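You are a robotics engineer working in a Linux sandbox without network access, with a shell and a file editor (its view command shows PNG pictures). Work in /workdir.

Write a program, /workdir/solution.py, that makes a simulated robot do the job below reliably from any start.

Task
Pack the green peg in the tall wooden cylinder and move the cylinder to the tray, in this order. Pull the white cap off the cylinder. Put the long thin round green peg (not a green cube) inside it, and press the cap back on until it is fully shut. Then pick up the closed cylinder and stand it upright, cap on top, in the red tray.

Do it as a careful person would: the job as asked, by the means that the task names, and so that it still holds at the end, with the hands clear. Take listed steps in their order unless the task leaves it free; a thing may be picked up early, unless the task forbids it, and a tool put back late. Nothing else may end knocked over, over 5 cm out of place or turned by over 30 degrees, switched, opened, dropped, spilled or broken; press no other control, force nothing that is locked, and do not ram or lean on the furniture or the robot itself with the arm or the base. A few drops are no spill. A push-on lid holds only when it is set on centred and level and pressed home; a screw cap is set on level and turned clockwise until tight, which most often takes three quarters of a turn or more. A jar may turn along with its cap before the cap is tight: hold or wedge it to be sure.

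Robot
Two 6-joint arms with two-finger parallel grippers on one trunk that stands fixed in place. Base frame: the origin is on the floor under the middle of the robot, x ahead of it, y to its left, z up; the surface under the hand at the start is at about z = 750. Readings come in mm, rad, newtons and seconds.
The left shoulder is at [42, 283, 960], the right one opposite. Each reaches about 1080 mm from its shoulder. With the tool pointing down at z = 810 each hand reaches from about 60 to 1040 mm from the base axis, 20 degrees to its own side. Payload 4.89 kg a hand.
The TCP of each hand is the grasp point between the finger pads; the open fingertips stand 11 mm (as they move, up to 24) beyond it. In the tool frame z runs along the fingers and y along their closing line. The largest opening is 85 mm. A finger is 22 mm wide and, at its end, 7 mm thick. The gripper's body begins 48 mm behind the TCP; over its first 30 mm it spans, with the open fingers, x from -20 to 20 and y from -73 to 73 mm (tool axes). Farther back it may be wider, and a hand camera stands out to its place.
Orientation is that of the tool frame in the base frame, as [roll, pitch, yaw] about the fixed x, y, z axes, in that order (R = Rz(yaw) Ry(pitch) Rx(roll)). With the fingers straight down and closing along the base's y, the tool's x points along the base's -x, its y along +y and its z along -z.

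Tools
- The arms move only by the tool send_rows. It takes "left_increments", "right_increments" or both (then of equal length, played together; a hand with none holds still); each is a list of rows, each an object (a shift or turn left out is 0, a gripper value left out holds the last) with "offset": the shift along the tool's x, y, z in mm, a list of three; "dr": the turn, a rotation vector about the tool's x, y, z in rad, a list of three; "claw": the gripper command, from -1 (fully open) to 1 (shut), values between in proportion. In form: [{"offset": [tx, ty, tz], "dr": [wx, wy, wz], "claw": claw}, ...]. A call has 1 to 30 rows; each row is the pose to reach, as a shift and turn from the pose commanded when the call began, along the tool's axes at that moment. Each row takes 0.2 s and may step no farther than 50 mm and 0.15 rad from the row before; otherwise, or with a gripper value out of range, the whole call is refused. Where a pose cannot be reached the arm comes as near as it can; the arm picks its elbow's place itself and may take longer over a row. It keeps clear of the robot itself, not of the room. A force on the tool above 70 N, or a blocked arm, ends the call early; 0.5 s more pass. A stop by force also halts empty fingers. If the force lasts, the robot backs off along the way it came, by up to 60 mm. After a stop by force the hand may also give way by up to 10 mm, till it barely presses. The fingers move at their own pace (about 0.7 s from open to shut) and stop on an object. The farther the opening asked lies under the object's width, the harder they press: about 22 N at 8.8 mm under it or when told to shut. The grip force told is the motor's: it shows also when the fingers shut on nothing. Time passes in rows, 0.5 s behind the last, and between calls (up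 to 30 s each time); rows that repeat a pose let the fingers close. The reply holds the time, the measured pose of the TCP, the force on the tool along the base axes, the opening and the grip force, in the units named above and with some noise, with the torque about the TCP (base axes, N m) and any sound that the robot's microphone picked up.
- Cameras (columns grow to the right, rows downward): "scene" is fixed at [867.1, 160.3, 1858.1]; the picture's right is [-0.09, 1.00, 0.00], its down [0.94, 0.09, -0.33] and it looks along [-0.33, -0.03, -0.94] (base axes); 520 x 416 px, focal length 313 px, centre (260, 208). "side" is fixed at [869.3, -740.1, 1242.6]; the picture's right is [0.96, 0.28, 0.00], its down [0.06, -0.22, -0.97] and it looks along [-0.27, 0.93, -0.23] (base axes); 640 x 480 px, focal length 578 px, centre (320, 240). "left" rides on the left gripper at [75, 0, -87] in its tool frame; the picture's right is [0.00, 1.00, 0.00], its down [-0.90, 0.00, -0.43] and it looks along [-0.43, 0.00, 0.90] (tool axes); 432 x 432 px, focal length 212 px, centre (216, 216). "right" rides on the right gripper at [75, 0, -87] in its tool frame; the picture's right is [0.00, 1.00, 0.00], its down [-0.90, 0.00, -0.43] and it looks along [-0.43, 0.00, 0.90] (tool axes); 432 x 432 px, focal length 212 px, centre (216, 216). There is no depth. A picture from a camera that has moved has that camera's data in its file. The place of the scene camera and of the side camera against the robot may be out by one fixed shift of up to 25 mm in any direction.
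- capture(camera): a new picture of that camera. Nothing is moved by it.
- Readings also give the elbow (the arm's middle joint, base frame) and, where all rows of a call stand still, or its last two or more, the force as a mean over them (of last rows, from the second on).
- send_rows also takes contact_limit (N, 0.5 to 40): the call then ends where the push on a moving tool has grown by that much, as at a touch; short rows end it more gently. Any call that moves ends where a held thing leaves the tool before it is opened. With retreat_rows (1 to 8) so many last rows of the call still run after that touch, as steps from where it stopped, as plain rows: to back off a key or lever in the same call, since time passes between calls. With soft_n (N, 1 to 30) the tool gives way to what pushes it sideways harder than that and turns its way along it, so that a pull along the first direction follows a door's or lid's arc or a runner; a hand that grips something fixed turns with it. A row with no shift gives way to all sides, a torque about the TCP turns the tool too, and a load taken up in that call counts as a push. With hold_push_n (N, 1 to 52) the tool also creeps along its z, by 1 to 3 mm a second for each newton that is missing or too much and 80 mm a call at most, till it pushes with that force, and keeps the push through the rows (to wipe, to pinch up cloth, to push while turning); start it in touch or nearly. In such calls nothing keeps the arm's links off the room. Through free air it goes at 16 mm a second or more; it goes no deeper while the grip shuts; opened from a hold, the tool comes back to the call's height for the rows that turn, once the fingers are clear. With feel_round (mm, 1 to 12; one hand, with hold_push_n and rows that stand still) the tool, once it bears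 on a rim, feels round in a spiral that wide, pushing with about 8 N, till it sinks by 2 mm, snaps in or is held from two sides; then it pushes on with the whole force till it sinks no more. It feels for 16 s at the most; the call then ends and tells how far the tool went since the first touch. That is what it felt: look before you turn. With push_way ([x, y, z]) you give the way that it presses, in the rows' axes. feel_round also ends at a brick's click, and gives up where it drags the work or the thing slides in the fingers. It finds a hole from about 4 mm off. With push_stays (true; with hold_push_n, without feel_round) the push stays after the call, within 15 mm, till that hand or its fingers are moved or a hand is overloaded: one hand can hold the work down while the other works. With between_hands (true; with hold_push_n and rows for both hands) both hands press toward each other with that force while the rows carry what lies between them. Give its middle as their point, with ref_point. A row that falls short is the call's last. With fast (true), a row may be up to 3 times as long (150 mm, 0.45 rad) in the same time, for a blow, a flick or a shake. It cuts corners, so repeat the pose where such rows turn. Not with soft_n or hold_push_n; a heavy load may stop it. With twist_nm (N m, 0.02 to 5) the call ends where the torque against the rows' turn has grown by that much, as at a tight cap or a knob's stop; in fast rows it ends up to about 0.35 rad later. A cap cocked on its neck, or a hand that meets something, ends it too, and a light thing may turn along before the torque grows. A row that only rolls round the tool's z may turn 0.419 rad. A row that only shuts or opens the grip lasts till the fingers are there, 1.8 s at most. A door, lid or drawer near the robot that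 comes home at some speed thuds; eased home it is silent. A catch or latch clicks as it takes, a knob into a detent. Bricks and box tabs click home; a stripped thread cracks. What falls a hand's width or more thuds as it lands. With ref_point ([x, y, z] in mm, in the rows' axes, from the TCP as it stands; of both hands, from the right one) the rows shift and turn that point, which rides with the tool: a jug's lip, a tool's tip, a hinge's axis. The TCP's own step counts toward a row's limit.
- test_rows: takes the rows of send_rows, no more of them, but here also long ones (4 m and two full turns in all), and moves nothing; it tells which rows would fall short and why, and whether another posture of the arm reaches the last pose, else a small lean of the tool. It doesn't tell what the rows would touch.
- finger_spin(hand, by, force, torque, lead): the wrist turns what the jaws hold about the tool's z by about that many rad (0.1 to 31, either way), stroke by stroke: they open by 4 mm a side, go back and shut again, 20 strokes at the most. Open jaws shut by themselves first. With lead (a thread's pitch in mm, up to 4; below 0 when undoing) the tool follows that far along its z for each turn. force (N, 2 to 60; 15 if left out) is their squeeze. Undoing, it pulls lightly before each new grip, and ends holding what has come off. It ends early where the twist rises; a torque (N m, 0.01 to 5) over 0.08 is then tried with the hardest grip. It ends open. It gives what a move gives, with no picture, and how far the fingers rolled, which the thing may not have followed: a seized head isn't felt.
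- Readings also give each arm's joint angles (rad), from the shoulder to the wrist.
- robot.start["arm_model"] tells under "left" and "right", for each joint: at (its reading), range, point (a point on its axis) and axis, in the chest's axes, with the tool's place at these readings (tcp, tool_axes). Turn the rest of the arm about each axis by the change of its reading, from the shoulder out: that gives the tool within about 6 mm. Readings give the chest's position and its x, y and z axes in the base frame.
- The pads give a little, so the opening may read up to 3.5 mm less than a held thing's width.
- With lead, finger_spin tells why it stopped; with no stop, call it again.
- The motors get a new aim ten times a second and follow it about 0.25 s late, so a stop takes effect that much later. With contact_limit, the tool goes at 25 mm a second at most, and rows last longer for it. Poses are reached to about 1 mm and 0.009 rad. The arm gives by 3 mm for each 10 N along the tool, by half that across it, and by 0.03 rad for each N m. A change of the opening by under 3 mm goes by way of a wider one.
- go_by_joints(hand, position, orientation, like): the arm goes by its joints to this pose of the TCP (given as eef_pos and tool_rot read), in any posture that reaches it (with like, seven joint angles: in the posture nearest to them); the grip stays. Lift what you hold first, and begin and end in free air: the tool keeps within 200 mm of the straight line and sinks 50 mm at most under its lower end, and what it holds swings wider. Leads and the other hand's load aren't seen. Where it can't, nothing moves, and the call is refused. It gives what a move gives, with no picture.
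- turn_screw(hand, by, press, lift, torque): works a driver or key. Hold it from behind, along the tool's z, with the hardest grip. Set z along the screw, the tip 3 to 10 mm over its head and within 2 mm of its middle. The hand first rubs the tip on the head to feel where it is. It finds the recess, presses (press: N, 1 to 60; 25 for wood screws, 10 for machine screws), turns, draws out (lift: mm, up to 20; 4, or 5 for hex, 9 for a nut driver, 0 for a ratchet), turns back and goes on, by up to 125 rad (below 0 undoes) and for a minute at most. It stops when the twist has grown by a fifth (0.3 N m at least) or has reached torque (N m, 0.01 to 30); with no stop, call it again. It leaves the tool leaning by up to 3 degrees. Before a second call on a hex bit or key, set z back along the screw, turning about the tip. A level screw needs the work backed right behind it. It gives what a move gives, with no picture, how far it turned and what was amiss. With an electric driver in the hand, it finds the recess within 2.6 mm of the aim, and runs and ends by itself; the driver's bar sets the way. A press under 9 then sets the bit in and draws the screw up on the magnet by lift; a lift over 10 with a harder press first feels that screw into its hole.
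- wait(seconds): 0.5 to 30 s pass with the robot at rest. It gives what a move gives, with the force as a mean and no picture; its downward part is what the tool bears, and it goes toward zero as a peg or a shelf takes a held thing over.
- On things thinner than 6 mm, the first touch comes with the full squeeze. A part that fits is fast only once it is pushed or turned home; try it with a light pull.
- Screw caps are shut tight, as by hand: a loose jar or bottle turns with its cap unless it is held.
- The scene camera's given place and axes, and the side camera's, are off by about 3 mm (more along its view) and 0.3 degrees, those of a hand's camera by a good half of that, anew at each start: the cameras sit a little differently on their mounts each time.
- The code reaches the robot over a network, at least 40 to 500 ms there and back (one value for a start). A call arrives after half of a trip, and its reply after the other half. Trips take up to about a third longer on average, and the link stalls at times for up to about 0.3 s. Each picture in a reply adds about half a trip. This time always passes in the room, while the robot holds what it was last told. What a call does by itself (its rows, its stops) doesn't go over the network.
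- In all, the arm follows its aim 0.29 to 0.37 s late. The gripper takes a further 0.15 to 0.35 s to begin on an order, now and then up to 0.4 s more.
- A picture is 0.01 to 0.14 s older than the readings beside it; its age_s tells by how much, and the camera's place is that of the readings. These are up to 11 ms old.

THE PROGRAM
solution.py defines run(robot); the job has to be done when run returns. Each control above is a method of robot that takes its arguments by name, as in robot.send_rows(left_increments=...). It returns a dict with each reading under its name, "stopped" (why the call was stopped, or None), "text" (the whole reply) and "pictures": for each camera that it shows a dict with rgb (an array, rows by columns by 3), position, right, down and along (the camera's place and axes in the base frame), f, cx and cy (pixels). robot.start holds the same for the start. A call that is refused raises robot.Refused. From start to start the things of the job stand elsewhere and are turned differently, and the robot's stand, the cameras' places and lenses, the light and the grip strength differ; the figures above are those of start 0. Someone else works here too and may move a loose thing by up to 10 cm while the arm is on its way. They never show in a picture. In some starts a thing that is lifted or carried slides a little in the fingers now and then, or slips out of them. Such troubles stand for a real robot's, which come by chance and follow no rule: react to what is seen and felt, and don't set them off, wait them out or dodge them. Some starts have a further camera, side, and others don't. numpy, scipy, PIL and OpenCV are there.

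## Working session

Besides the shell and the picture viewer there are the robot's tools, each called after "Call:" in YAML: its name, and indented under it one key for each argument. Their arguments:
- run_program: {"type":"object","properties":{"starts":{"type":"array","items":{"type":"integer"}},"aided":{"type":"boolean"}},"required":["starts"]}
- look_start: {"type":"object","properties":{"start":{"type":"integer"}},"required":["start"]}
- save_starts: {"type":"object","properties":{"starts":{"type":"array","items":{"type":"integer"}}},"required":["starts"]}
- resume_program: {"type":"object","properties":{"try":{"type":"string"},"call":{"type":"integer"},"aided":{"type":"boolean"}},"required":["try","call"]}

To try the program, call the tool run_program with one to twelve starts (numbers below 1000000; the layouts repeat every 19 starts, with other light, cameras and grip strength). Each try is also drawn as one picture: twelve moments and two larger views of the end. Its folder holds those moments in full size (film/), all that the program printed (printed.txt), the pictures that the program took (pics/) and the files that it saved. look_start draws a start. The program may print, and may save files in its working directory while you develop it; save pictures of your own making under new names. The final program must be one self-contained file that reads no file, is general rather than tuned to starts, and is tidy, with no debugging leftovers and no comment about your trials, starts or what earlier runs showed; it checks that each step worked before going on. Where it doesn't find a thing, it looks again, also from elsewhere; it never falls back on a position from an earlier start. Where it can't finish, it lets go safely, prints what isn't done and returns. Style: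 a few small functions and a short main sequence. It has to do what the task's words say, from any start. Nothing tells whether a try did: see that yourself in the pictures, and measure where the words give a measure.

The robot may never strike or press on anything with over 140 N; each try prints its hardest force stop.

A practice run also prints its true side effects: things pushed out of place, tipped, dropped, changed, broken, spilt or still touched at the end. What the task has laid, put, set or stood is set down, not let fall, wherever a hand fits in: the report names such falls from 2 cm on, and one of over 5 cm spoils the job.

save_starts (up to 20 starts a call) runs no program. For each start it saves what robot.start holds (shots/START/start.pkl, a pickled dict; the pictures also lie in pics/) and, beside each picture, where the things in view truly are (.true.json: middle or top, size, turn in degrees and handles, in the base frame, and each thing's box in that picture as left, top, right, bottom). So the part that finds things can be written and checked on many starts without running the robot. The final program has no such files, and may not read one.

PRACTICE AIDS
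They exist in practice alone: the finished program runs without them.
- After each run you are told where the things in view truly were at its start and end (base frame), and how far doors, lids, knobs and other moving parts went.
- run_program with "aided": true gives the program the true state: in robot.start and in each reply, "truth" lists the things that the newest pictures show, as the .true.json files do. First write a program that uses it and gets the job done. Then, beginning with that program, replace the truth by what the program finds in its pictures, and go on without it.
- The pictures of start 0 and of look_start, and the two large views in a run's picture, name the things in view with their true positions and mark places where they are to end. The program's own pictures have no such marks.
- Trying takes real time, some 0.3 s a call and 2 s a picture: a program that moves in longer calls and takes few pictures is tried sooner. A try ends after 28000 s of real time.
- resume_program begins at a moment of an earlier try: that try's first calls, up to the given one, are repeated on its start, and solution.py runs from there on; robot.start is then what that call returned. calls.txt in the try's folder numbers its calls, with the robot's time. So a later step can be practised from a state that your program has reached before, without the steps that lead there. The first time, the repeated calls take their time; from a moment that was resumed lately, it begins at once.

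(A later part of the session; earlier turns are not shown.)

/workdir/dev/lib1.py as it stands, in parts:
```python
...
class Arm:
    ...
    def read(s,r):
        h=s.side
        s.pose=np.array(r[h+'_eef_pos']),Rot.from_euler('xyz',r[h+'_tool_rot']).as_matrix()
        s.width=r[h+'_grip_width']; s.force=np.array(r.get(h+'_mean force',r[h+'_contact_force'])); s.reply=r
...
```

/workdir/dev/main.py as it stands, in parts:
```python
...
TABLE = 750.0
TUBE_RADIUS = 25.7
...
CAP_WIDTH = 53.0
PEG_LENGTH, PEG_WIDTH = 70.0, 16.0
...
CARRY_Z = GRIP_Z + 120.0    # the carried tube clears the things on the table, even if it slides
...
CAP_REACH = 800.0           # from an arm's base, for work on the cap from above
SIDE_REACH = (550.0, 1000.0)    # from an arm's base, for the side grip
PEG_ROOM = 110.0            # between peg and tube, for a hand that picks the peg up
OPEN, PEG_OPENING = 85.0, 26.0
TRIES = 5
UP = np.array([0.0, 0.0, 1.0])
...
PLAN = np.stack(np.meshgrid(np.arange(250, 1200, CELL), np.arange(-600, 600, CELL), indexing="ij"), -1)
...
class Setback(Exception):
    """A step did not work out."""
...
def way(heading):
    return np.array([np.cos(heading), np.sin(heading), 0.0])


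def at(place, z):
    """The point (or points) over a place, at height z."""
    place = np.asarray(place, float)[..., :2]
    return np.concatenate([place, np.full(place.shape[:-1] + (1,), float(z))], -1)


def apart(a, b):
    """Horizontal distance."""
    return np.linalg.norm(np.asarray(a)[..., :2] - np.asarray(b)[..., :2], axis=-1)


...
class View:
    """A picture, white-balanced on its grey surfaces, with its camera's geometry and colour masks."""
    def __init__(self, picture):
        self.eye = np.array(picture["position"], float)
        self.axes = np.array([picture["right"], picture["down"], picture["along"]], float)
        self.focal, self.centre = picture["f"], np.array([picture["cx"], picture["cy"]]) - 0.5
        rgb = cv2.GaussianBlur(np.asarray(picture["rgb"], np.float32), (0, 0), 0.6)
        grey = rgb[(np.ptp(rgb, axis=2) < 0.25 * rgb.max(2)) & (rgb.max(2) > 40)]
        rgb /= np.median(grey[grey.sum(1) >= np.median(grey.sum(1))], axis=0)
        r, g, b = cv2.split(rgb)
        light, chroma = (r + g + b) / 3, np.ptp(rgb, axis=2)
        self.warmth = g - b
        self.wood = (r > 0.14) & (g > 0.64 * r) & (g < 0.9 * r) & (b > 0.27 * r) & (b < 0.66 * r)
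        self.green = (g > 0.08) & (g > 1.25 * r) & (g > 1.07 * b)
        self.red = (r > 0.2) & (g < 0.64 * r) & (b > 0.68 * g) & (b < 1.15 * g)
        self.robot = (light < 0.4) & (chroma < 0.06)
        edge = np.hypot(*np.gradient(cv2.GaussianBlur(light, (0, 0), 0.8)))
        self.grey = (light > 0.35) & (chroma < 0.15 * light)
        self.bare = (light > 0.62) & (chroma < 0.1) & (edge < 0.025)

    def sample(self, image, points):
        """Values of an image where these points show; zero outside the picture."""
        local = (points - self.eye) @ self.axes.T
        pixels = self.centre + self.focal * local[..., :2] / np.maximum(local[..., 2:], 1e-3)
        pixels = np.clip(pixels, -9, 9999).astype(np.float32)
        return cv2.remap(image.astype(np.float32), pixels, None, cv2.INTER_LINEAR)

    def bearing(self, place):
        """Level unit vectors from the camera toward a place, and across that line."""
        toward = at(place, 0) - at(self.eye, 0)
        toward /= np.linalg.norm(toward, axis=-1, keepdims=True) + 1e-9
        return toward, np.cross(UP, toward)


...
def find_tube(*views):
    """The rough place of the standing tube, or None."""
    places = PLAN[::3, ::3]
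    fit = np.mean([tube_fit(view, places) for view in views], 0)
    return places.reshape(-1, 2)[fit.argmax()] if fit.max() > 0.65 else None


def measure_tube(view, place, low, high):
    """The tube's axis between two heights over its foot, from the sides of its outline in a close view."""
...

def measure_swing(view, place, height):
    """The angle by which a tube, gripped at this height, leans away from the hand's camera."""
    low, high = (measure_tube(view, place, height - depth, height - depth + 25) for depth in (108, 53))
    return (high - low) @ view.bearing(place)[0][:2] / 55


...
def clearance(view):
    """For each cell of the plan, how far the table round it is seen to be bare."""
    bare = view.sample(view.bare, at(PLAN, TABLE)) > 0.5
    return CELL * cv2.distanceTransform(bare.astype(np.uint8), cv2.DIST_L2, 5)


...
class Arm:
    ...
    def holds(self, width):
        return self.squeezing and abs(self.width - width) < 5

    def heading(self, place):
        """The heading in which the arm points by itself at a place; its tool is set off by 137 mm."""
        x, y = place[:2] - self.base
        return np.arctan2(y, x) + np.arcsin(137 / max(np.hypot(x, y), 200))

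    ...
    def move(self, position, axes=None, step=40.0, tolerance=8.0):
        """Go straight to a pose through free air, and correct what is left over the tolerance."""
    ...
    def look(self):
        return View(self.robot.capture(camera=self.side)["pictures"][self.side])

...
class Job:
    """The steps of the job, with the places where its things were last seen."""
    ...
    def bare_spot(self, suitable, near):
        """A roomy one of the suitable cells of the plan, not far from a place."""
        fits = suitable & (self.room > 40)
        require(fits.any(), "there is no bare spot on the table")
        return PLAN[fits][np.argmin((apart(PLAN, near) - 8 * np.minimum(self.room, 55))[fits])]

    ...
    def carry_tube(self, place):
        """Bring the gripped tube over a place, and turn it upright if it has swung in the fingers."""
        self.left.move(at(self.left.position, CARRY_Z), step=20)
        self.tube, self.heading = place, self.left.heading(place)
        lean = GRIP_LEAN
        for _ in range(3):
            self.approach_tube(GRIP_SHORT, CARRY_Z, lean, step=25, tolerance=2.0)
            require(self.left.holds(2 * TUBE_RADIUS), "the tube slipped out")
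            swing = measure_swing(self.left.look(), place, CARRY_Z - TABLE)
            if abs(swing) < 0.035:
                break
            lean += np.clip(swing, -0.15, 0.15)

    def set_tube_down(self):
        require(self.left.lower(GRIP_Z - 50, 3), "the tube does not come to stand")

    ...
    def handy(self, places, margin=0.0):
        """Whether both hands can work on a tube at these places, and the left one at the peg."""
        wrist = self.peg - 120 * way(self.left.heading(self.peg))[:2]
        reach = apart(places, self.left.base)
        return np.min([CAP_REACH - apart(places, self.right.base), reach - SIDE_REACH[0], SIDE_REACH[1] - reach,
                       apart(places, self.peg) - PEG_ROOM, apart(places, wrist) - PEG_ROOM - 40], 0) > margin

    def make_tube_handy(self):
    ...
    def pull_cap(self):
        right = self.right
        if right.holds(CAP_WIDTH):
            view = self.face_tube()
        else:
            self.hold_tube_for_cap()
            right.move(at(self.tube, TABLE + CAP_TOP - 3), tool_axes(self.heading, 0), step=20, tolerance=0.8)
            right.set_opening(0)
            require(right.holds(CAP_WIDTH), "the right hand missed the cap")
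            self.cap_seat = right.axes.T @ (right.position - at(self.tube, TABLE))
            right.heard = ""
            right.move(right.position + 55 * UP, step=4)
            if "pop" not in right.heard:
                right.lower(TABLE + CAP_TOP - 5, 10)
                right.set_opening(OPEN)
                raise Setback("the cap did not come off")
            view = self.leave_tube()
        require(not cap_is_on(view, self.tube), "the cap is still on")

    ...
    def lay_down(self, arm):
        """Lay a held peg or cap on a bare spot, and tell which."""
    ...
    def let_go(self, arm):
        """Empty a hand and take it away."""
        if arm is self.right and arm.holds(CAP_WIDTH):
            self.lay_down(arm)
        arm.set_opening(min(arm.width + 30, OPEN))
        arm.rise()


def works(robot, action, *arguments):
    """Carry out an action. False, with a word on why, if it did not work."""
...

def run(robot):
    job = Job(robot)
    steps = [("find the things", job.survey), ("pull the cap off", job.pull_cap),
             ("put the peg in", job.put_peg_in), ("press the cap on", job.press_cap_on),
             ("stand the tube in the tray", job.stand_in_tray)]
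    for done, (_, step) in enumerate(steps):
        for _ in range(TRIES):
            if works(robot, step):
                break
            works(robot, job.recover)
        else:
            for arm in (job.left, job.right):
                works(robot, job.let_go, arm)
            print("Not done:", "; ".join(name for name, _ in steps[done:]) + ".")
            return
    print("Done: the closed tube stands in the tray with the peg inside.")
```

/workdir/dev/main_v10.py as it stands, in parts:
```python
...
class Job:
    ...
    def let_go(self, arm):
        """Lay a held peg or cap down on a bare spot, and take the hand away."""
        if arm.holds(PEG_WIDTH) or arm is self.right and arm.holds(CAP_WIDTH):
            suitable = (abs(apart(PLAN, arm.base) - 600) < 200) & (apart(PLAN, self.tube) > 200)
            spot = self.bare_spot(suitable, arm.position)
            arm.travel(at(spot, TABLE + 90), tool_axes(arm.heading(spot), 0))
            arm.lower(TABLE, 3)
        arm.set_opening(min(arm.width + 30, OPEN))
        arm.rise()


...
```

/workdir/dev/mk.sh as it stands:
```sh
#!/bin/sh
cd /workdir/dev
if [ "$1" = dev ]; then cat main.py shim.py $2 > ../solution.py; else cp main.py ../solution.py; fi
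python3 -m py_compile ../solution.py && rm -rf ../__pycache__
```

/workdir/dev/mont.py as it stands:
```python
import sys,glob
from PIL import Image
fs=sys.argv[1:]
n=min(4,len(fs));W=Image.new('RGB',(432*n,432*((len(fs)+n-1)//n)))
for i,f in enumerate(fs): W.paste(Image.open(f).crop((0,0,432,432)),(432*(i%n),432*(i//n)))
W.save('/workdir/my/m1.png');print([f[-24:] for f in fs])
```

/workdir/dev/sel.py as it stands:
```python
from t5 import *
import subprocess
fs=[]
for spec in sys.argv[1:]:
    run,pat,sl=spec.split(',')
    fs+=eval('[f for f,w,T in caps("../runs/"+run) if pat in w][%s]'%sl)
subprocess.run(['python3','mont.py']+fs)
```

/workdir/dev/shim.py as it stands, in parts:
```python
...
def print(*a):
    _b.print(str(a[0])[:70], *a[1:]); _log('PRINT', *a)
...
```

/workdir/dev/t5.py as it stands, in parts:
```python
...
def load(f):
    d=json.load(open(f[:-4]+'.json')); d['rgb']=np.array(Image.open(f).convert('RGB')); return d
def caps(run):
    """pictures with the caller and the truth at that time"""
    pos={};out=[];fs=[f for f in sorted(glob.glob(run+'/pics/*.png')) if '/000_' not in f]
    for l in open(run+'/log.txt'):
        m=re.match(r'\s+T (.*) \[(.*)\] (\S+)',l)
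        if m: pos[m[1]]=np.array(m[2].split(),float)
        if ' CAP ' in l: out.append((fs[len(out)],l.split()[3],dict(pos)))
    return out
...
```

```bash
cd /workdir/dev; python3 ev.py 011 | grep -v "first touch" | cut -c1-190; grep -h "measure_swing" ../runs/011*/log.txt | awk '{printf "%.3f ", $3}'
```

```text
start38 tube-tray [  4.  -2. 118.] peg [ 10.  -9. -75.] cap [  0.   0. 109.] t 266.9
     peg-tcp [ 16. -11.  -1.] tilt 0 peg-tube [-2.  2.]
     #134 carry_tube/approach_tube/move SLIDE wooden rel 1 tilt 6
start39 tube-tray [ 13.  -4. 118.] peg [ 13.  -4. -75.] cap [  0.   0. 109.] t 234.9
     peg-tcp [ 16. -10.  -2.] tilt 0 peg-tube [ 1. -1.]
     #135 carry_tube/approach_tube/move SLIDE wooden rel 0 tilt 8
     #137 carry_tube/approach_tube/move SLIDE wooden rel 0 tilt 6
     #141 stand_in_tray/set_tube_down/lower SLIDE wooden rel 0 tilt 6
     #142 stand_in_tray/release_tube/set_opening MOVED wooden by [12. -4. -2.] to [675.  76. 872.] tilt 1 hand [659.  81. 904.]->[659.  81. 904.]
start40 tube-tray [  9.  -3. 118.] peg [  1.   6. -75.] cap [  0.   0. 109.] t 201.1
     peg-tcp [16. -8. -1.] tilt 1 peg-tube [0. 2.]
     #75 hold_tube_for_cap/travel/move SLIDE white  rel 6 tilt 1
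     #107 stand_in_tray/carry_tube/move SLIDE wooden rel -45 tilt 1
     #111 carry_tube/approach_tube/move SLIDE wooden rel -43 tilt 9
start41 tube-tray [ -3.   1. 118.] peg [ -4.   0. -75.] cap [ -1.   0. 109.] t 214.7
     #23 carry_tube/approach_tube/move SLIDE wooden rel -6 tilt 1
     #51 park_right/travel/move SLIDE white  rel 5 tilt 0
     peg-tcp [ 16. -10.  -4.] tilt 0 peg-tube [ 0. -2.]
start42 tube-tray [  6.  -4. 118.] peg [  3.   0. -75.] cap [  0.   0. 109.] t 225.1
     peg-tcp [15. -9. -2.] tilt 0 peg-tube [ 4. -2.]
     #104 press_cap_on SLIDE white  rel 5 tilt 0
     #134 carry_tube/approach_tube/move SLIDE wooden rel -0 tilt 8
     #136 carry_tube/approach_tube/move SLIDE wooden rel 0 tilt 4
     #140 stand_in_tray/set_tube_down/lower SLIDE wooden rel -1 tilt 4
     #141 stand_in_tray/release_tube/set_opening MOVED wooden by [10. -4. -1.] to [668.  76. 872.] tilt 1 hand [657.  80. 904.]->[657.  80. 904.]
start43 tube-tray [  5.  -2. 118.] peg [  3.  -7. -75.] cap [  0.   0. 109.] t 229.4
     peg-tcp [ 14. -10.  -4.] tilt 0 peg-tube [-4. -1.]
     #106 press_cap_on SLIDE white  rel 9 tilt 0
start44 tube-tray [  4.  -5. 118.] peg [  2.  -1. -75.] cap [  0.   0. 109.] t 252.4
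     #23 make_tube_handy/carry_tube/move SLIDE wooden rel -53 tilt 0
     peg-tcp [14. -9.  0.] tilt 0 peg-tube [-7.  2.]
     #103 press_cap_on/move SLIDE wooden rel -0 tilt 0
     #137 carry_tube/approach_tube/move SLIDE wooden rel 0 tilt 5
start45 tube-tray [  3.   6. 118.] peg [ -5.   0. -75.] cap [  0.   0. 109.] t 293.2
     peg-tcp [14. -8.  0.] tilt 0 peg-tube [-4.  0.]
start46 tube-tray [  5.   0. 118.] peg [ -3.   1. -75.] cap [  0.  -1. 109.] t 234.9
     peg-tcp [18. -8.  1.] tilt 1 peg-tube [-2.  0.]
     #135 carry_tube/approach_tube/move SLIDE wooden rel 1 tilt 9
start47 tube-tray [ -1.   0. 118.] peg [  3.  -5. -75.] cap [  0.   0. 109.] t 250.0
     #69 put_peg_in/pick_peg/lower MOVED wooden by [0. 8. 1.] to [570. 150. 869.] tilt 4 hand [574. -79. 817.]->[573. -79. 775.]
     #71 travel/rise/move MOVED wooden by [ 0. -8. -1.] to [570. 142. 868.] tilt 0 hand [573. -79. 776.]->[ 573.  -82. 1090.]
     peg-tcp [16. -5. -0.] tilt 1 peg-tube [-3.  1.]
start48 tube-tray [  5.  -3. 118.] peg [  3.  -3. -75.] cap [  0.   0. 109.] t 231.8
     #22 make_tube_handy/carry_tube/move SLIDE wooden rel -5 tilt 1
     peg-tcp [ 15. -10.  -2.] tilt 0 peg-tube [-2.  3.]
     #99 hold_tube_for_cap/travel/move SLIDE white  rel 6 tilt 0
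     #136 carry_tube/approach_tube/move SLIDE wooden rel 1 tilt 8
start49 tube-tray [  1.   2. 118.] peg [ -2.   0. -75.] cap [  0.   0. 109.] t 250.9
     peg-tcp [ 15. -10.  -2.] tilt 0 peg-tube [-1.  1.]
-0.003 0.102 -0.102 0.060 -0.008 0.139 -0.042 -0.023 0.297 -0.137 0.257 -0.017 0.009 -0.021 0.174 -0.077 0.006 0.001 -0.004 -0.000 0.085 -0.072 0.069 -0.004 -0.010 0.009 0.227 -0.136 0.261 0.001 -0.003 -0.019 0.129 -0.109 0.106 -0.004 -0.008 
```

```bash
cd /workdir/dev; cat kin.py; sed -n '/^ 6[0-9] /,/^ 72 /p' ../runs/011_start47/log.txt | cut -c1-170 | head -40; ls ../runs/011_start47 ../runs/011_start47/film; python3 - <<'E'
import pickle,glob,numpy as np
np.set_printoptions(precision=2,suppress=True)
d=pickle.load(open(sorted(glob.glob('/workdir/shots/*/start.pkl'))[0],'rb'))
for k,v in d['arm_model']['left'].items(): print(k,np.array(v))
E
```

```text
import numpy as np, pickle
from scipy.spatial.transform import Rotation as Rot
def fk(m,q):
    R=np.eye(3);t=np.zeros(3);pts=[];ax=[]
    for at,p,a,qi in zip(m['at'],m['point'],m['axis'],q):
        p=np.array(p,float);a=np.array(a,float)
        pts.append(R@p+t);ax.append(R@a)
        Ri=Rot.from_rotvec(a*(qi-at)).as_matrix()
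        t=R@(p-Ri@p)+t;R=R@Ri
    return R@np.array(m['tcp'])+t+[0,0,960],R@np.array(m['tool_axes']).T,np.array(pts)+[0,0,960],np.array(ax)
def ik(m,p,R,q):
    q=np.array(q,float);lo,hi=np.array(m['range']).T
    for i in range(100):
        P,Q,pts,ax=fk(m,q)
        e=np.r_[(p-P)/300,Rot.from_matrix(R@Q.T).as_rotvec()]
        if np.abs(e).max()<1e-3: return q,True
        J=np.vstack([np.cross(ax,P-pts).T/300,ax.T])
        d=J.T@np.linalg.solve(J@J.T+1e-3*np.eye(6),e)
        q=np.clip(q+d*min(1,.3/np.abs(d).max()),lo,hi)
    return q,False
def frame(head,lean):
    # lean from straight down toward heading
    return Rot.from_euler('z',head).as_matrix()@Rot.from_euler('y',-lean).as_matrix()@np.diag([-1.,1,-1])
if __name__=='__main__':
    np.set_printoptions(precision=2,suppress=True,linewidth=200)
    s=pickle.load(open('../shots/0/start.pkl','rb'));M=s['arm_model']
    for c in [(1022,94),(1010,132),(700,-53),(802,74),(600,-230),(660,80),(610,80),(750,-100),(800,-200)]:
        for hand,z,lean in [('left',910,1.13),('left',1010,1.13),('right',977,0),('right',1060,0),('right',977,.7)]:
            b=np.array(M[hand]['point'][0][:2]);d=np.array(c)-b
            h=np.arctan2(d[1],d[0])+np.arcsin(137/np.hypot(*d))
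            q,ok=ik(M[hand],np.r_[c,z],frame(h,lean),M[hand]['at'])
            print(c,hand,z,lean,round(np.degrees(h)),ok,q,fk(M[hand],q)[2][3:6].round().tolist())
 60  100.2 l put_peg_in/pick_peg/look_at/travel/rise/move 8 [ 391.5  191.3 1090.9] F [ 0.3  0.1 -0.4] w 25.9 0.1
 61  103.2 l put_peg_in/pick_peg/look_at/travel/move 11 [ 531.3  -53.1 1089.1] F [-0.1 -0.2  0.4] w 25.9 0.1
 62        CAP left put_peg_in/pick_peg/look_at/look
        = find_peg (array([572.9, -78.9]), np.float64(0.05875582094111586))
 63  106.2 l put_peg_in/pick_peg/travel/move 7 [ 572.8  -78.5 1089.7] F [ 0.1 -0.2  0.5] w 25.9 0.0
 64  108.8 l put_peg_in/pick_peg/travel/move 9 [573.1 -77.7 835.9] F [ 0.4 -0.2 -0.3] w 25.9 0.0
 65        CAP left put_peg_in/pick_peg/check_peg/look
        = find_peg (array([574., -79.]), np.float64(3.141592653589793))
 66  110.9 l put_peg_in/pick_peg/move 3 [574.5 -79.9 816.7] F [ 0.1  0.1 -0.1] w 25.9 0.1
 67  112.3 l put_peg_in/pick_peg/move 3 [573.6 -79.2 816.7] F [ 0.2  0.2 -0.1] w 25.9 0.0
 68        CAP left put_peg_in/pick_peg/check_peg/look
        = find_peg (array([573.9, -78.8]), np.float64(0.05875582094111586))
 69  115.9 l put_peg_in/pick_peg/lower 9 [573.1 -79.4 775.3] F [0.  0.2 0. ] w 25.9 0.0
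        T wooden cylinder [570. 150. 869.] 4 167.0
 70  117.5 l put_peg_in/pick_peg/set_opening 2 [573.1 -79.4 775.5] F [0.  0.  0.5] w 15.7 23.7
 71  120.4 l put_peg_in/sight_tube/look_at/travel/rise/move 10 [ 572.9  -81.8 1089.9] F [-0.4  0.1  0.6] w 15.7 23.7
        T wooden cylinder [570. 142. 868.] 0 167.0
        T thin peg [ 573.  -82. 1073.] 90 -90.0
 72  123.4 l put_peg_in/sight_tube/look_at/travel/move 11 [ 375.5  195.3 1089.4] F [-0.5  0.5 -0.2] w 15.7 23.5
../runs/011_start47:
calls.txt
film
film.png
log.txt
pics
printed.txt
solution.py

../runs/011_start47/film:
00_0s.png
01_20s.png
02_36s.png
03_56s.png
04_74s.png
05_91s.png
06_103s.png
07_123s.png
08_148s.png
09_179s.png
10_215s.png
11_250s.png
at [ 0.13 -0.22  0.    1.41  1.19  1.57  0.13]
range [[-2.97  2.97]
 [-1.66  1.95]
 [ 0.    0.  ]
 [ 0.03  2.86]
 [-1.15  4.76]
 [-2.97  2.97]
 [-3.05  3.05]]
point [[ 60.  420.    0. ]
 [ 42.  283.2   0. ]
 [ 42.  283.2   0. ]
 [-34.  425.3 414.5]
 [327.1 377.9 559.4]
 [310.6 251.9 559.4]
 [409.8 238.9 459.5]]
axis [[ 0.    0.   -1.  ]
 [ 0.13  0.99  0.  ]
 [ 0.    0.    0.  ]
 [ 0.13  0.99  0.  ]
 [-0.13 -0.99  0.  ]
 [ 0.99 -0.13  0.  ]
 [-0.    0.    1.  ]]
slides [False False False False False False False]
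tcp [409.8 238.9 317.4]
tool_axes [[-1.  0. -0.]
 [ 0.  1. -0.]
 [ 0. -0. -1.]]
```

View /workdir/runs/011_start47/film.png

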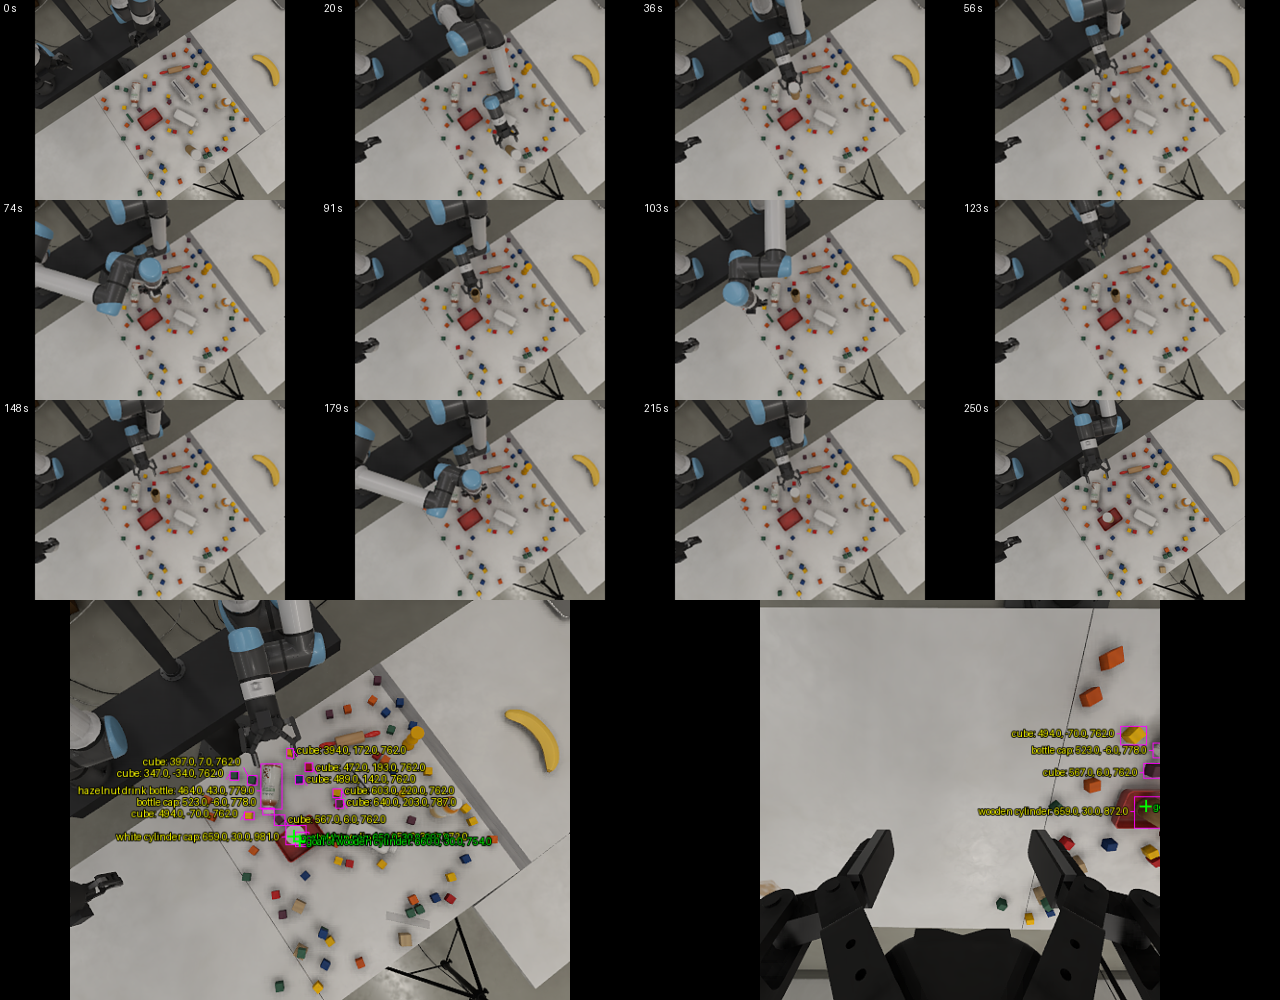

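```bash
cd /workdir/dev; python3 sel.py 011_start39,carry_tube,: 011_start38,carry_tube,:2 011_start42,carry_tube,1:3
```

```text
['tart39/pics/029_left.png', 'tart39/pics/162_left.png', 'tart39/pics/164_left.png', 'tart39/pics/166_left.png', 'tart38/pics/030_left.png', 'tart38/pics/162_left.png', 'tart42/pics/160_left.png', 'tart42/pics/163_left.png']
```

View /workdir/my/m1.png

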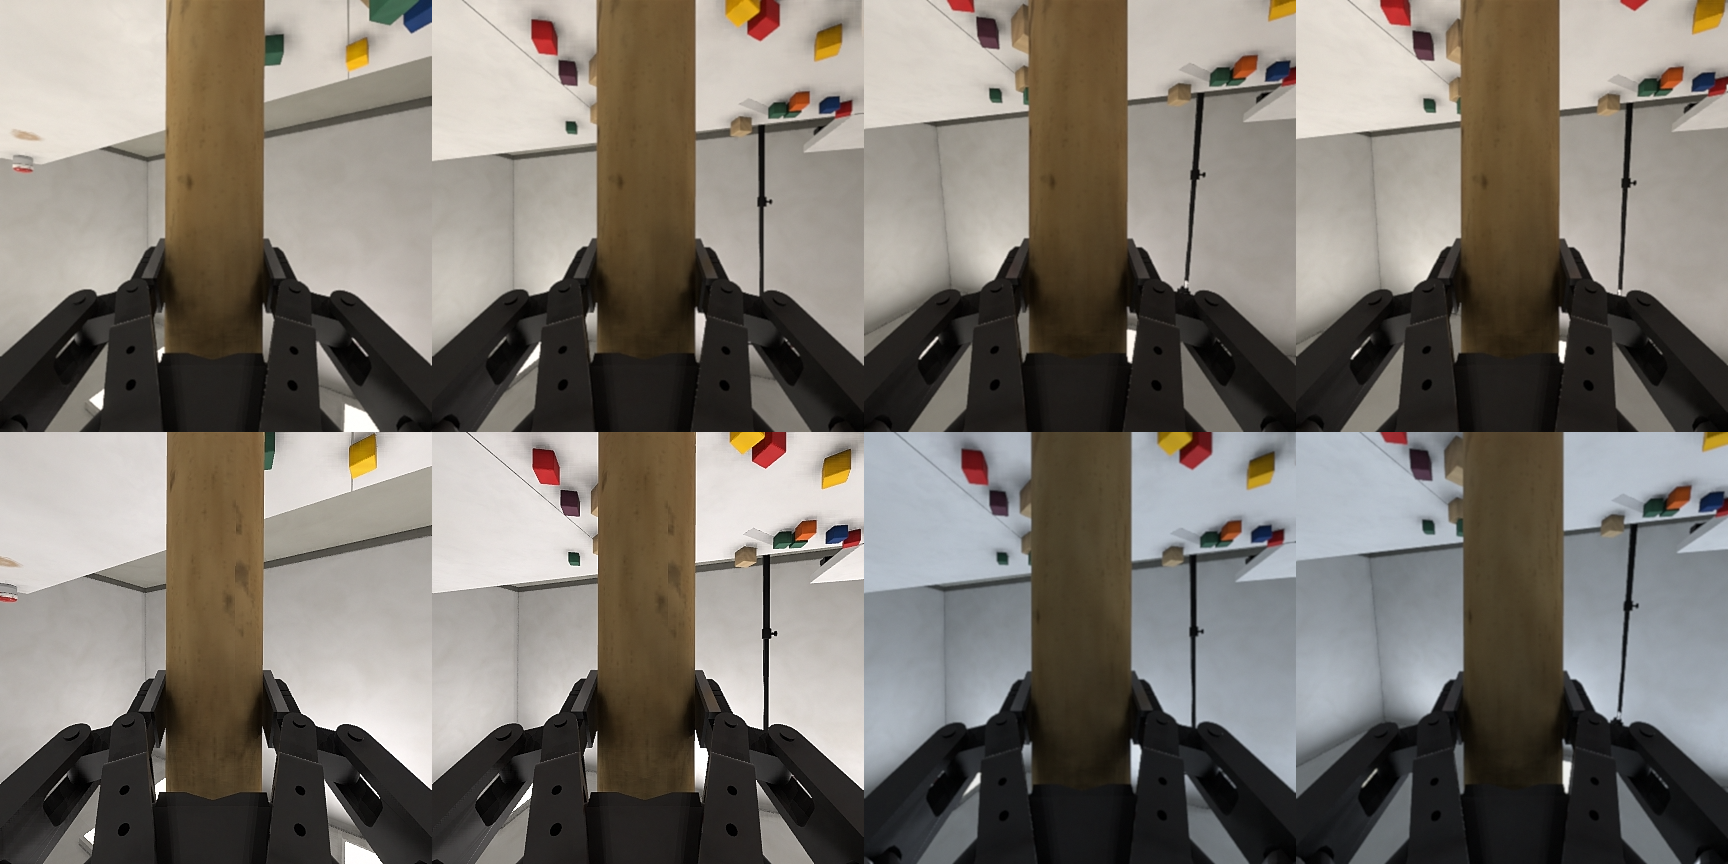

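```bash
cd /workdir/dev; cat > t9.py <<'E'
from t5 import *
from scipy.stats import siegelslopes
def calls(run):
    pos={};out=[];fs=[f for f in sorted(glob.glob(run+'/pics/*.png')) if '/000_' not in f];k=0
    for l in open(run+'/log.txt'):
        m=re.match(r'\s+T (.*) \[(.*)\] (\S+)',l)
        if m: pos[m[1]]=(np.array(m[2].split(),float),m[3])
        m=re.match(r'\s*(\d+)\s+([\d.]+) l (\S+) \d+ \[(.*?)\]',l)
        if m: tcp=np.array(m[4].split(),float)
        if ' CAP ' in l:
            if 'carry_tube' in l: out.append((fs[k],tcp,pos['wooden cylinder']))
            k+=1
    return out
def sw1(view,place,height):
    hs=np.arange(height-112,height-24,6)
    d=[measure_tube(view,place,h,h+6)@view.bearing(place)[0][:2] for h in hs]
    return siegelslopes(d,hs)[0]
def sw2(view,place,height):
    toward,across=view.bearing(place)
    rises=np.linspace(-115,-25,31)[:,None,None]
    side=np.arange(-45,45.1,0.25)
    def sharp(swing):
        axis=at(place,TABLE+height)+rises*(UP+swing*toward)
        slope=np.gradient(view.sample(view.warmth,axis+side[:,None]*across).mean(0))
        return np.sum(slope**2)
    return max(np.arange(-0.3,0.3,0.005),key=sharp)
for run in sorted(glob.glob('../runs/011*')):
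    o=[]
    for f,tcp,(p,t) in calls(run):
        v=View(load(f));ah=v.bearing(tcp)[0];pl=(tcp+3*ah)[:2]
        o.append('%s: %.1f %.1f |'%(t,np.degrees(sw1(v,pl,tcp[2]-TABLE)),np.degrees(sw2(v,pl,tcp[2]-TABLE))))
    print(run[-2:],*o)
E
python3 t9.py
```

```text
38 0: -0.0 0.3 | 0: 0.2 0.6 | 6: -5.1 -5.4 | 0: 0.2 1.1 |
39 0: -0.0 -1.1 | 0: 1.2 1.7 | 8: -6.5 -7.4 | 6: -3.7 -4.3 |
40 1: 1.0 -0.9 | 9: -7.2 -8.3 | 2: 0.5 -2.6 |
41 1: -1.1 -0.3 | 1: 0.5 0.9 |
42 1: 0.1 -1.1 | 0: 1.9 1.4 | 8: -5.7 -8.0 | 4: -2.6 -3.7 |
43 0: -0.0 0.3 | 0: -0.0 0.3 |
44 0: 0.2 0.3 | 0: 0.8 1.4 | 5: -3.6 -5.4 | 1: -0.1 -0.6 |
45 0: -0.0 0.0 | 0: 1.0 1.4 |
46 1: 1.1 0.6 | 1: 1.7 -0.3 | 9: -6.9 -7.7 | 0: 1.0 0.3 |
47 0: 0.1 -0.3 | 0: -0.0 -0.3 |
48 1: -1.0 -0.9 | 0: 1.0 -0.9 | 8: -6.2 -8.0 | 2: -0.5 -2.3 |
49 0: 0.0 -0.6 | 0: 0.2 0.3 |
```

```bash
cd /workdir/dev; cat >> t9.py <<'E'
def sw3(view,place,height,img,pw,lo=-115,hi=-20):
    toward,across=view.bearing(place)
    rises=np.linspace(lo,hi,41)[:,None,None]
    side=np.arange(-45,45.1,0.5)
    def sharp(swing):
        axis=at(place,TABLE+height)+rises*(UP+swing*toward)
        slope=np.gradient(view.sample(img,axis+side[:,None]*across).mean(0))
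        return np.sum(np.abs(slope)**pw)
    return max(np.arange(-0.3,0.3,0.005),key=sharp)
print()
R={}
for run in sorted(glob.glob('../runs/011*')):
    for f,tcp,(p,t) in calls(run):
        d=load(f);v=View(d);ah=v.bearing(tcp)[0];pl=(tcp+3*ah)[:2]
        blue=cv2.GaussianBlur(d['rgb'][...,2].astype(np.float32),(0,0),.6)
        for n,img in (('w',v.warmth),('b',blue),('wood',v.wood)):
            for pw in (2,4):
                R.setdefault((n,pw),[]).append(abs(np.degrees(sw3(v,pl,tcp[2]-TABLE,img,pw)))-int(t))
for k,e in R.items(): print(k,np.round(np.mean(e),2),np.round(np.std(e),2),np.round(np.max(np.abs(e)),2))
E
python3 t9.py | tail -7
```

```text
('w', 2) 0.27 0.79 2.58
('w', 4) 0.25 0.85 2.58
('b', 2) 0.11 0.7 1.55
('b', 4) 0.23 0.77 1.72
('wood', 2) 0.5 0.7 2.02
('wood', 4) 0.47 0.76 2.02
```

```bash
cd /workdir/dev; python3 - <<'E'
s=open('main.py').read()
def rep(a,b):
    global s
    assert s.count(a)==1,(s.count(a),a)
    s=s.replace(a,b)
rep('''def measure_swing(view, place, height):
    """The angle by which a tube, gripped at this height, leans away from the hand's camera."""
    low, high = (measure_tube(view, place, height - depth, height - depth + 25) for depth in (108, 53))
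    return (high - low) @ view.bearing(place)[0][:2] / 55
''','''def measure_swing(view, grip):
    """The angle by which a tube, gripped at this point, leans away from the hand's camera."""
    toward, across = view.bearing(grip)
    rises, sideways = np.linspace(-115, -20, 41)[:, None, None], np.arange(-45, 45.1, 0.5)[:, None]

    def sharpness(swing):
        sheet = grip + rises * (UP + swing * toward) + sideways * across
        return np.sum(np.gradient(view.sample(view.light, sheet).mean(0)) ** 2)
    return max(np.arange(-0.3, 0.3, 0.005), key=sharpness)
''')
rep('''        self.warmth = g - b
''','''        self.light, self.warmth = light, g - b
''')
rep('''            swing = measure_swing(self.left.look(), place, CARRY_Z - TABLE)
            if abs(swing) < 0.035:
                break
            lean += np.clip(swing, -0.15, 0.15)
''','''            swing = measure_swing(self.left.look(), at(place, CARRY_Z))
            if abs(swing) < 0.045:
                return
            lean += swing
        raise Setback("the tube does not hang upright")
''')
rep('''        wrist = self.peg - 120 * way(self.left.heading(self.peg))[:2]
        reach = apart(places, self.left.base)
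        return np.min([CAP_REACH - apart(places, self.right.base), reach - SIDE_REACH[0], SIDE_REACH[1] - reach,
                       apart(places, self.peg) - PEG_ROOM, apart(places, wrist) - PEG_ROOM - 40], 0) > margin
''','''        heading, reach = self.left.heading(self.peg), apart(places, self.left.base)
        wrist = at(self.peg, 0) - 110 * way(heading)
        forearm = wrist + 130 * way(heading + np.pi / 2)
        return np.min([CAP_REACH - apart(places, self.right.base), reach - SIDE_REACH[0], SIDE_REACH[1] - reach,
                       apart(places, self.peg) - HAND_ROOM, apart(places, wrist) - WRIST_ROOM,
                       apart(places, forearm) - WRIST_ROOM], 0) > margin
''')
rep('''PEG_ROOM = 110.0            # between peg and tube, for a hand that picks the peg up
''','''HAND_ROOM, WRIST_ROOM = 110.0, 150.0    # between the tube and an arm that picks the peg up
''')
open('main.py','w').write(s)
E
cat > t10.py <<'E'
exec(open('t9.py').read().split('def sw1')[0])
e=[]
for run in sorted(glob.glob('../runs/011*')):
    for f,tcp,(p,t) in calls(run):
        v=View(load(f));ah=v.bearing(tcp)[0]
        e.append((int(t),round(np.degrees(measure_swing(v,tcp+3*ah)),1)))
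print(*['%d:%.1f'%x for x in e])
# work spots
import pickle
class R: start=pickle.load(open('../shots/0/start.pkl','rb'))
for run in sorted(glob.glob('../runs/0[01][19]*')):
    try: C=[(f,T) for f,w,T in caps(run) if 'survey' in w][:2]
    except Exception: continue
    if len(C)<2: continue
    j=Job(R);vs=[View(load(f)) for f,T in C];T=C[0][1]
    j.room=np.max([clearance(v) for v in vs],0);j.tube=find_tube(vs[0]);T=caps(run)[6][2]
    if 'thin peg' not in T or j.tube is None: continue
    j.peg=T['thin peg'][:2]
    if j.handy(j.tube): print(run[-2:],'stays',j.tube);continue
    sp=j.bare_spot(j.handy(PLAN,15),j.tube);print(run[-2:],sp,'room',j.room[tuple(((sp-PLAN[0,0])/2).astype(int))].round(),'peg',j.peg,end=' | ')
E
python3 t10.py
```

```text
0:-0.3 0:0.0 6:-5.7 0:1.1 0:0.0 0:1.1 8:-6.6 6:-4.9 1:-0.6 9:-9.2 2:-2.3 1:0.0 1:1.4 1:-0.3 0:0.3 8:-8.3 4:-3.4 0:0.3 0:0.6 0:0.9 0:1.4 5:-4.6 1:-0.3 0:-0.3 0:0.9 1:0.9 1:-1.1 9:-7.4 0:-0.6 0:-0.3 0:0.6 1:-1.4 0:-0.9 8:-8.3 2:-2.6 0:0.0 0:0.3
23 [ 812. -212.] room 55.0 peg [574. -29.] | 24 [ 768. -264.] room 56.0 peg [574. -78.] | 25 [ 812. -214.] room 56.0 peg [524. -29.] | 27 [748. -46.] room 45.0 peg [624. -29.] | 28 [ 768. -264.] room 56.0 peg [574. -79.] | 29 [ 814. -212.] room 56.0 peg [524. -29.] | 30 [ 812. -214.] room 56.0 peg [574. -29.] | 31 [ 800. -162.] room 56.0 peg [574.  21.] | 32 [ 768. -264.] room 56.0 peg [574. -78.] | 33 stays [706. -54.]
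34 [ 770. -260.] room 55.0 peg [574. -79.] | 38 [ 814. -212.] room 56.0 peg [524. -29.] | 39 [ 814. -212.] room 56.0 peg [574. -29.] | 40 stays [742. -60.]
41 [ 802. -212.] room 56.0 peg [524. -29.] | 42 [ 814. -212.] room 56.0 peg [574. -29.] | 43 [ 772. -260.] room 56.0 peg [574. -78.] | 44 [ 800. -210.] room 55.0 peg [524. -29.] | 45 [ 802. -164.] room 56.0 peg [574.  21.] | 46 [748. -48.] room 48.0 peg [624. -29.] | 47 [ 770. -262.] room 56.0 peg [574. -79.] | 48 [ 812. -214.] room 56.0 peg [524. -29.] | 49 [ 816. -210.] room 55.0 peg [574. -29.] | 
```

```bash
cd /workdir/dev; python3 - <<'E'
s=open('main.py').read()
def rep(a,b):
    global s
    assert s.count(a)==1,(s.count(a),a)
    s=s.replace(a,b)
rep('''                return
            lean += swing
        raise Setback("the tube does not hang upright")
''','''                break
            lean += swing
''')
rep('''            right.heard = ""
            right.move(right.position + 55 * UP, step=4)
''','''            right.move(right.position + 55 * UP, step=4)
''')
rep('''        if arm is self.right and arm.holds(CAP_WIDTH):
            self.lay_down(arm)
''','''        if arm.holds(PEG_WIDTH) or arm is self.right and arm.holds(CAP_WIDTH):
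            self.lay_down(arm)
        elif arm.holds(2 * TUBE_RADIUS):
            self.set_tube_down()
''')
a=s.index('def run(robot):')
s=s[:a]+'''def achieves(robot, job, step):
    """Try a step until it works, setting things straight in between."""
    for _ in range(TRIES):
        if works(robot, step):
            return True
        if not works(robot, job.recover) and job.left.squeezing:
            break
    return False


def run(robot):
    job = Job(robot)
    steps = [("find the things", job.survey), ("pull the cap off", job.pull_cap),
             ("put the peg in", job.put_peg_in), ("press the cap on", job.press_cap_on),
             ("stand the tube in the tray", job.stand_in_tray)]
    for done, (_, step) in enumerate(steps):
        if not achieves(robot, job, step):
            for arm in (job.left, job.right):
                works(robot, job.let_go, arm)
            print("Not done:", "; ".join(name for name, _ in steps[done:]) + ".")
            return
    print("Done: the closed tube stands in the tray with the peg inside.")
'''
open('main.py','w').write(s)
E
./mk.sh dev; for r in 004 005 006 007 008 009 010 011; do python3 ev.py $r 2>/dev/null | awk -v r=$r '/^start/{s=$1} /SLIDE/{ if ($5+0 < -15 || $6+0 < -15 || $6+0>15) print r,s,$0}'; done | cut -c1-120; ls -d ../runs/* | wc -l; grep -l "leaves\|left the\|slip" ../runs/*/log.txt
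```

```text
009 start25      #22 make_tube_handy/carry_tube/move SLIDE wooden rel -49 tilt 0
009 start32      #23 make_tube_handy/carry_tube/move SLIDE wooden rel -16 tilt 2
010 start37      #217 stand_in_tray/carry_tube/move SLIDE wooden rel -48 tilt 4
011 start40      #107 stand_in_tray/carry_tube/move SLIDE wooden rel -45 tilt 1
011 start40      #111 carry_tube/approach_tube/move SLIDE wooden rel -43 tilt 9
011 start44      #23 make_tube_handy/carry_tube/move SLIDE wooden rel -53 tilt 0
55
```

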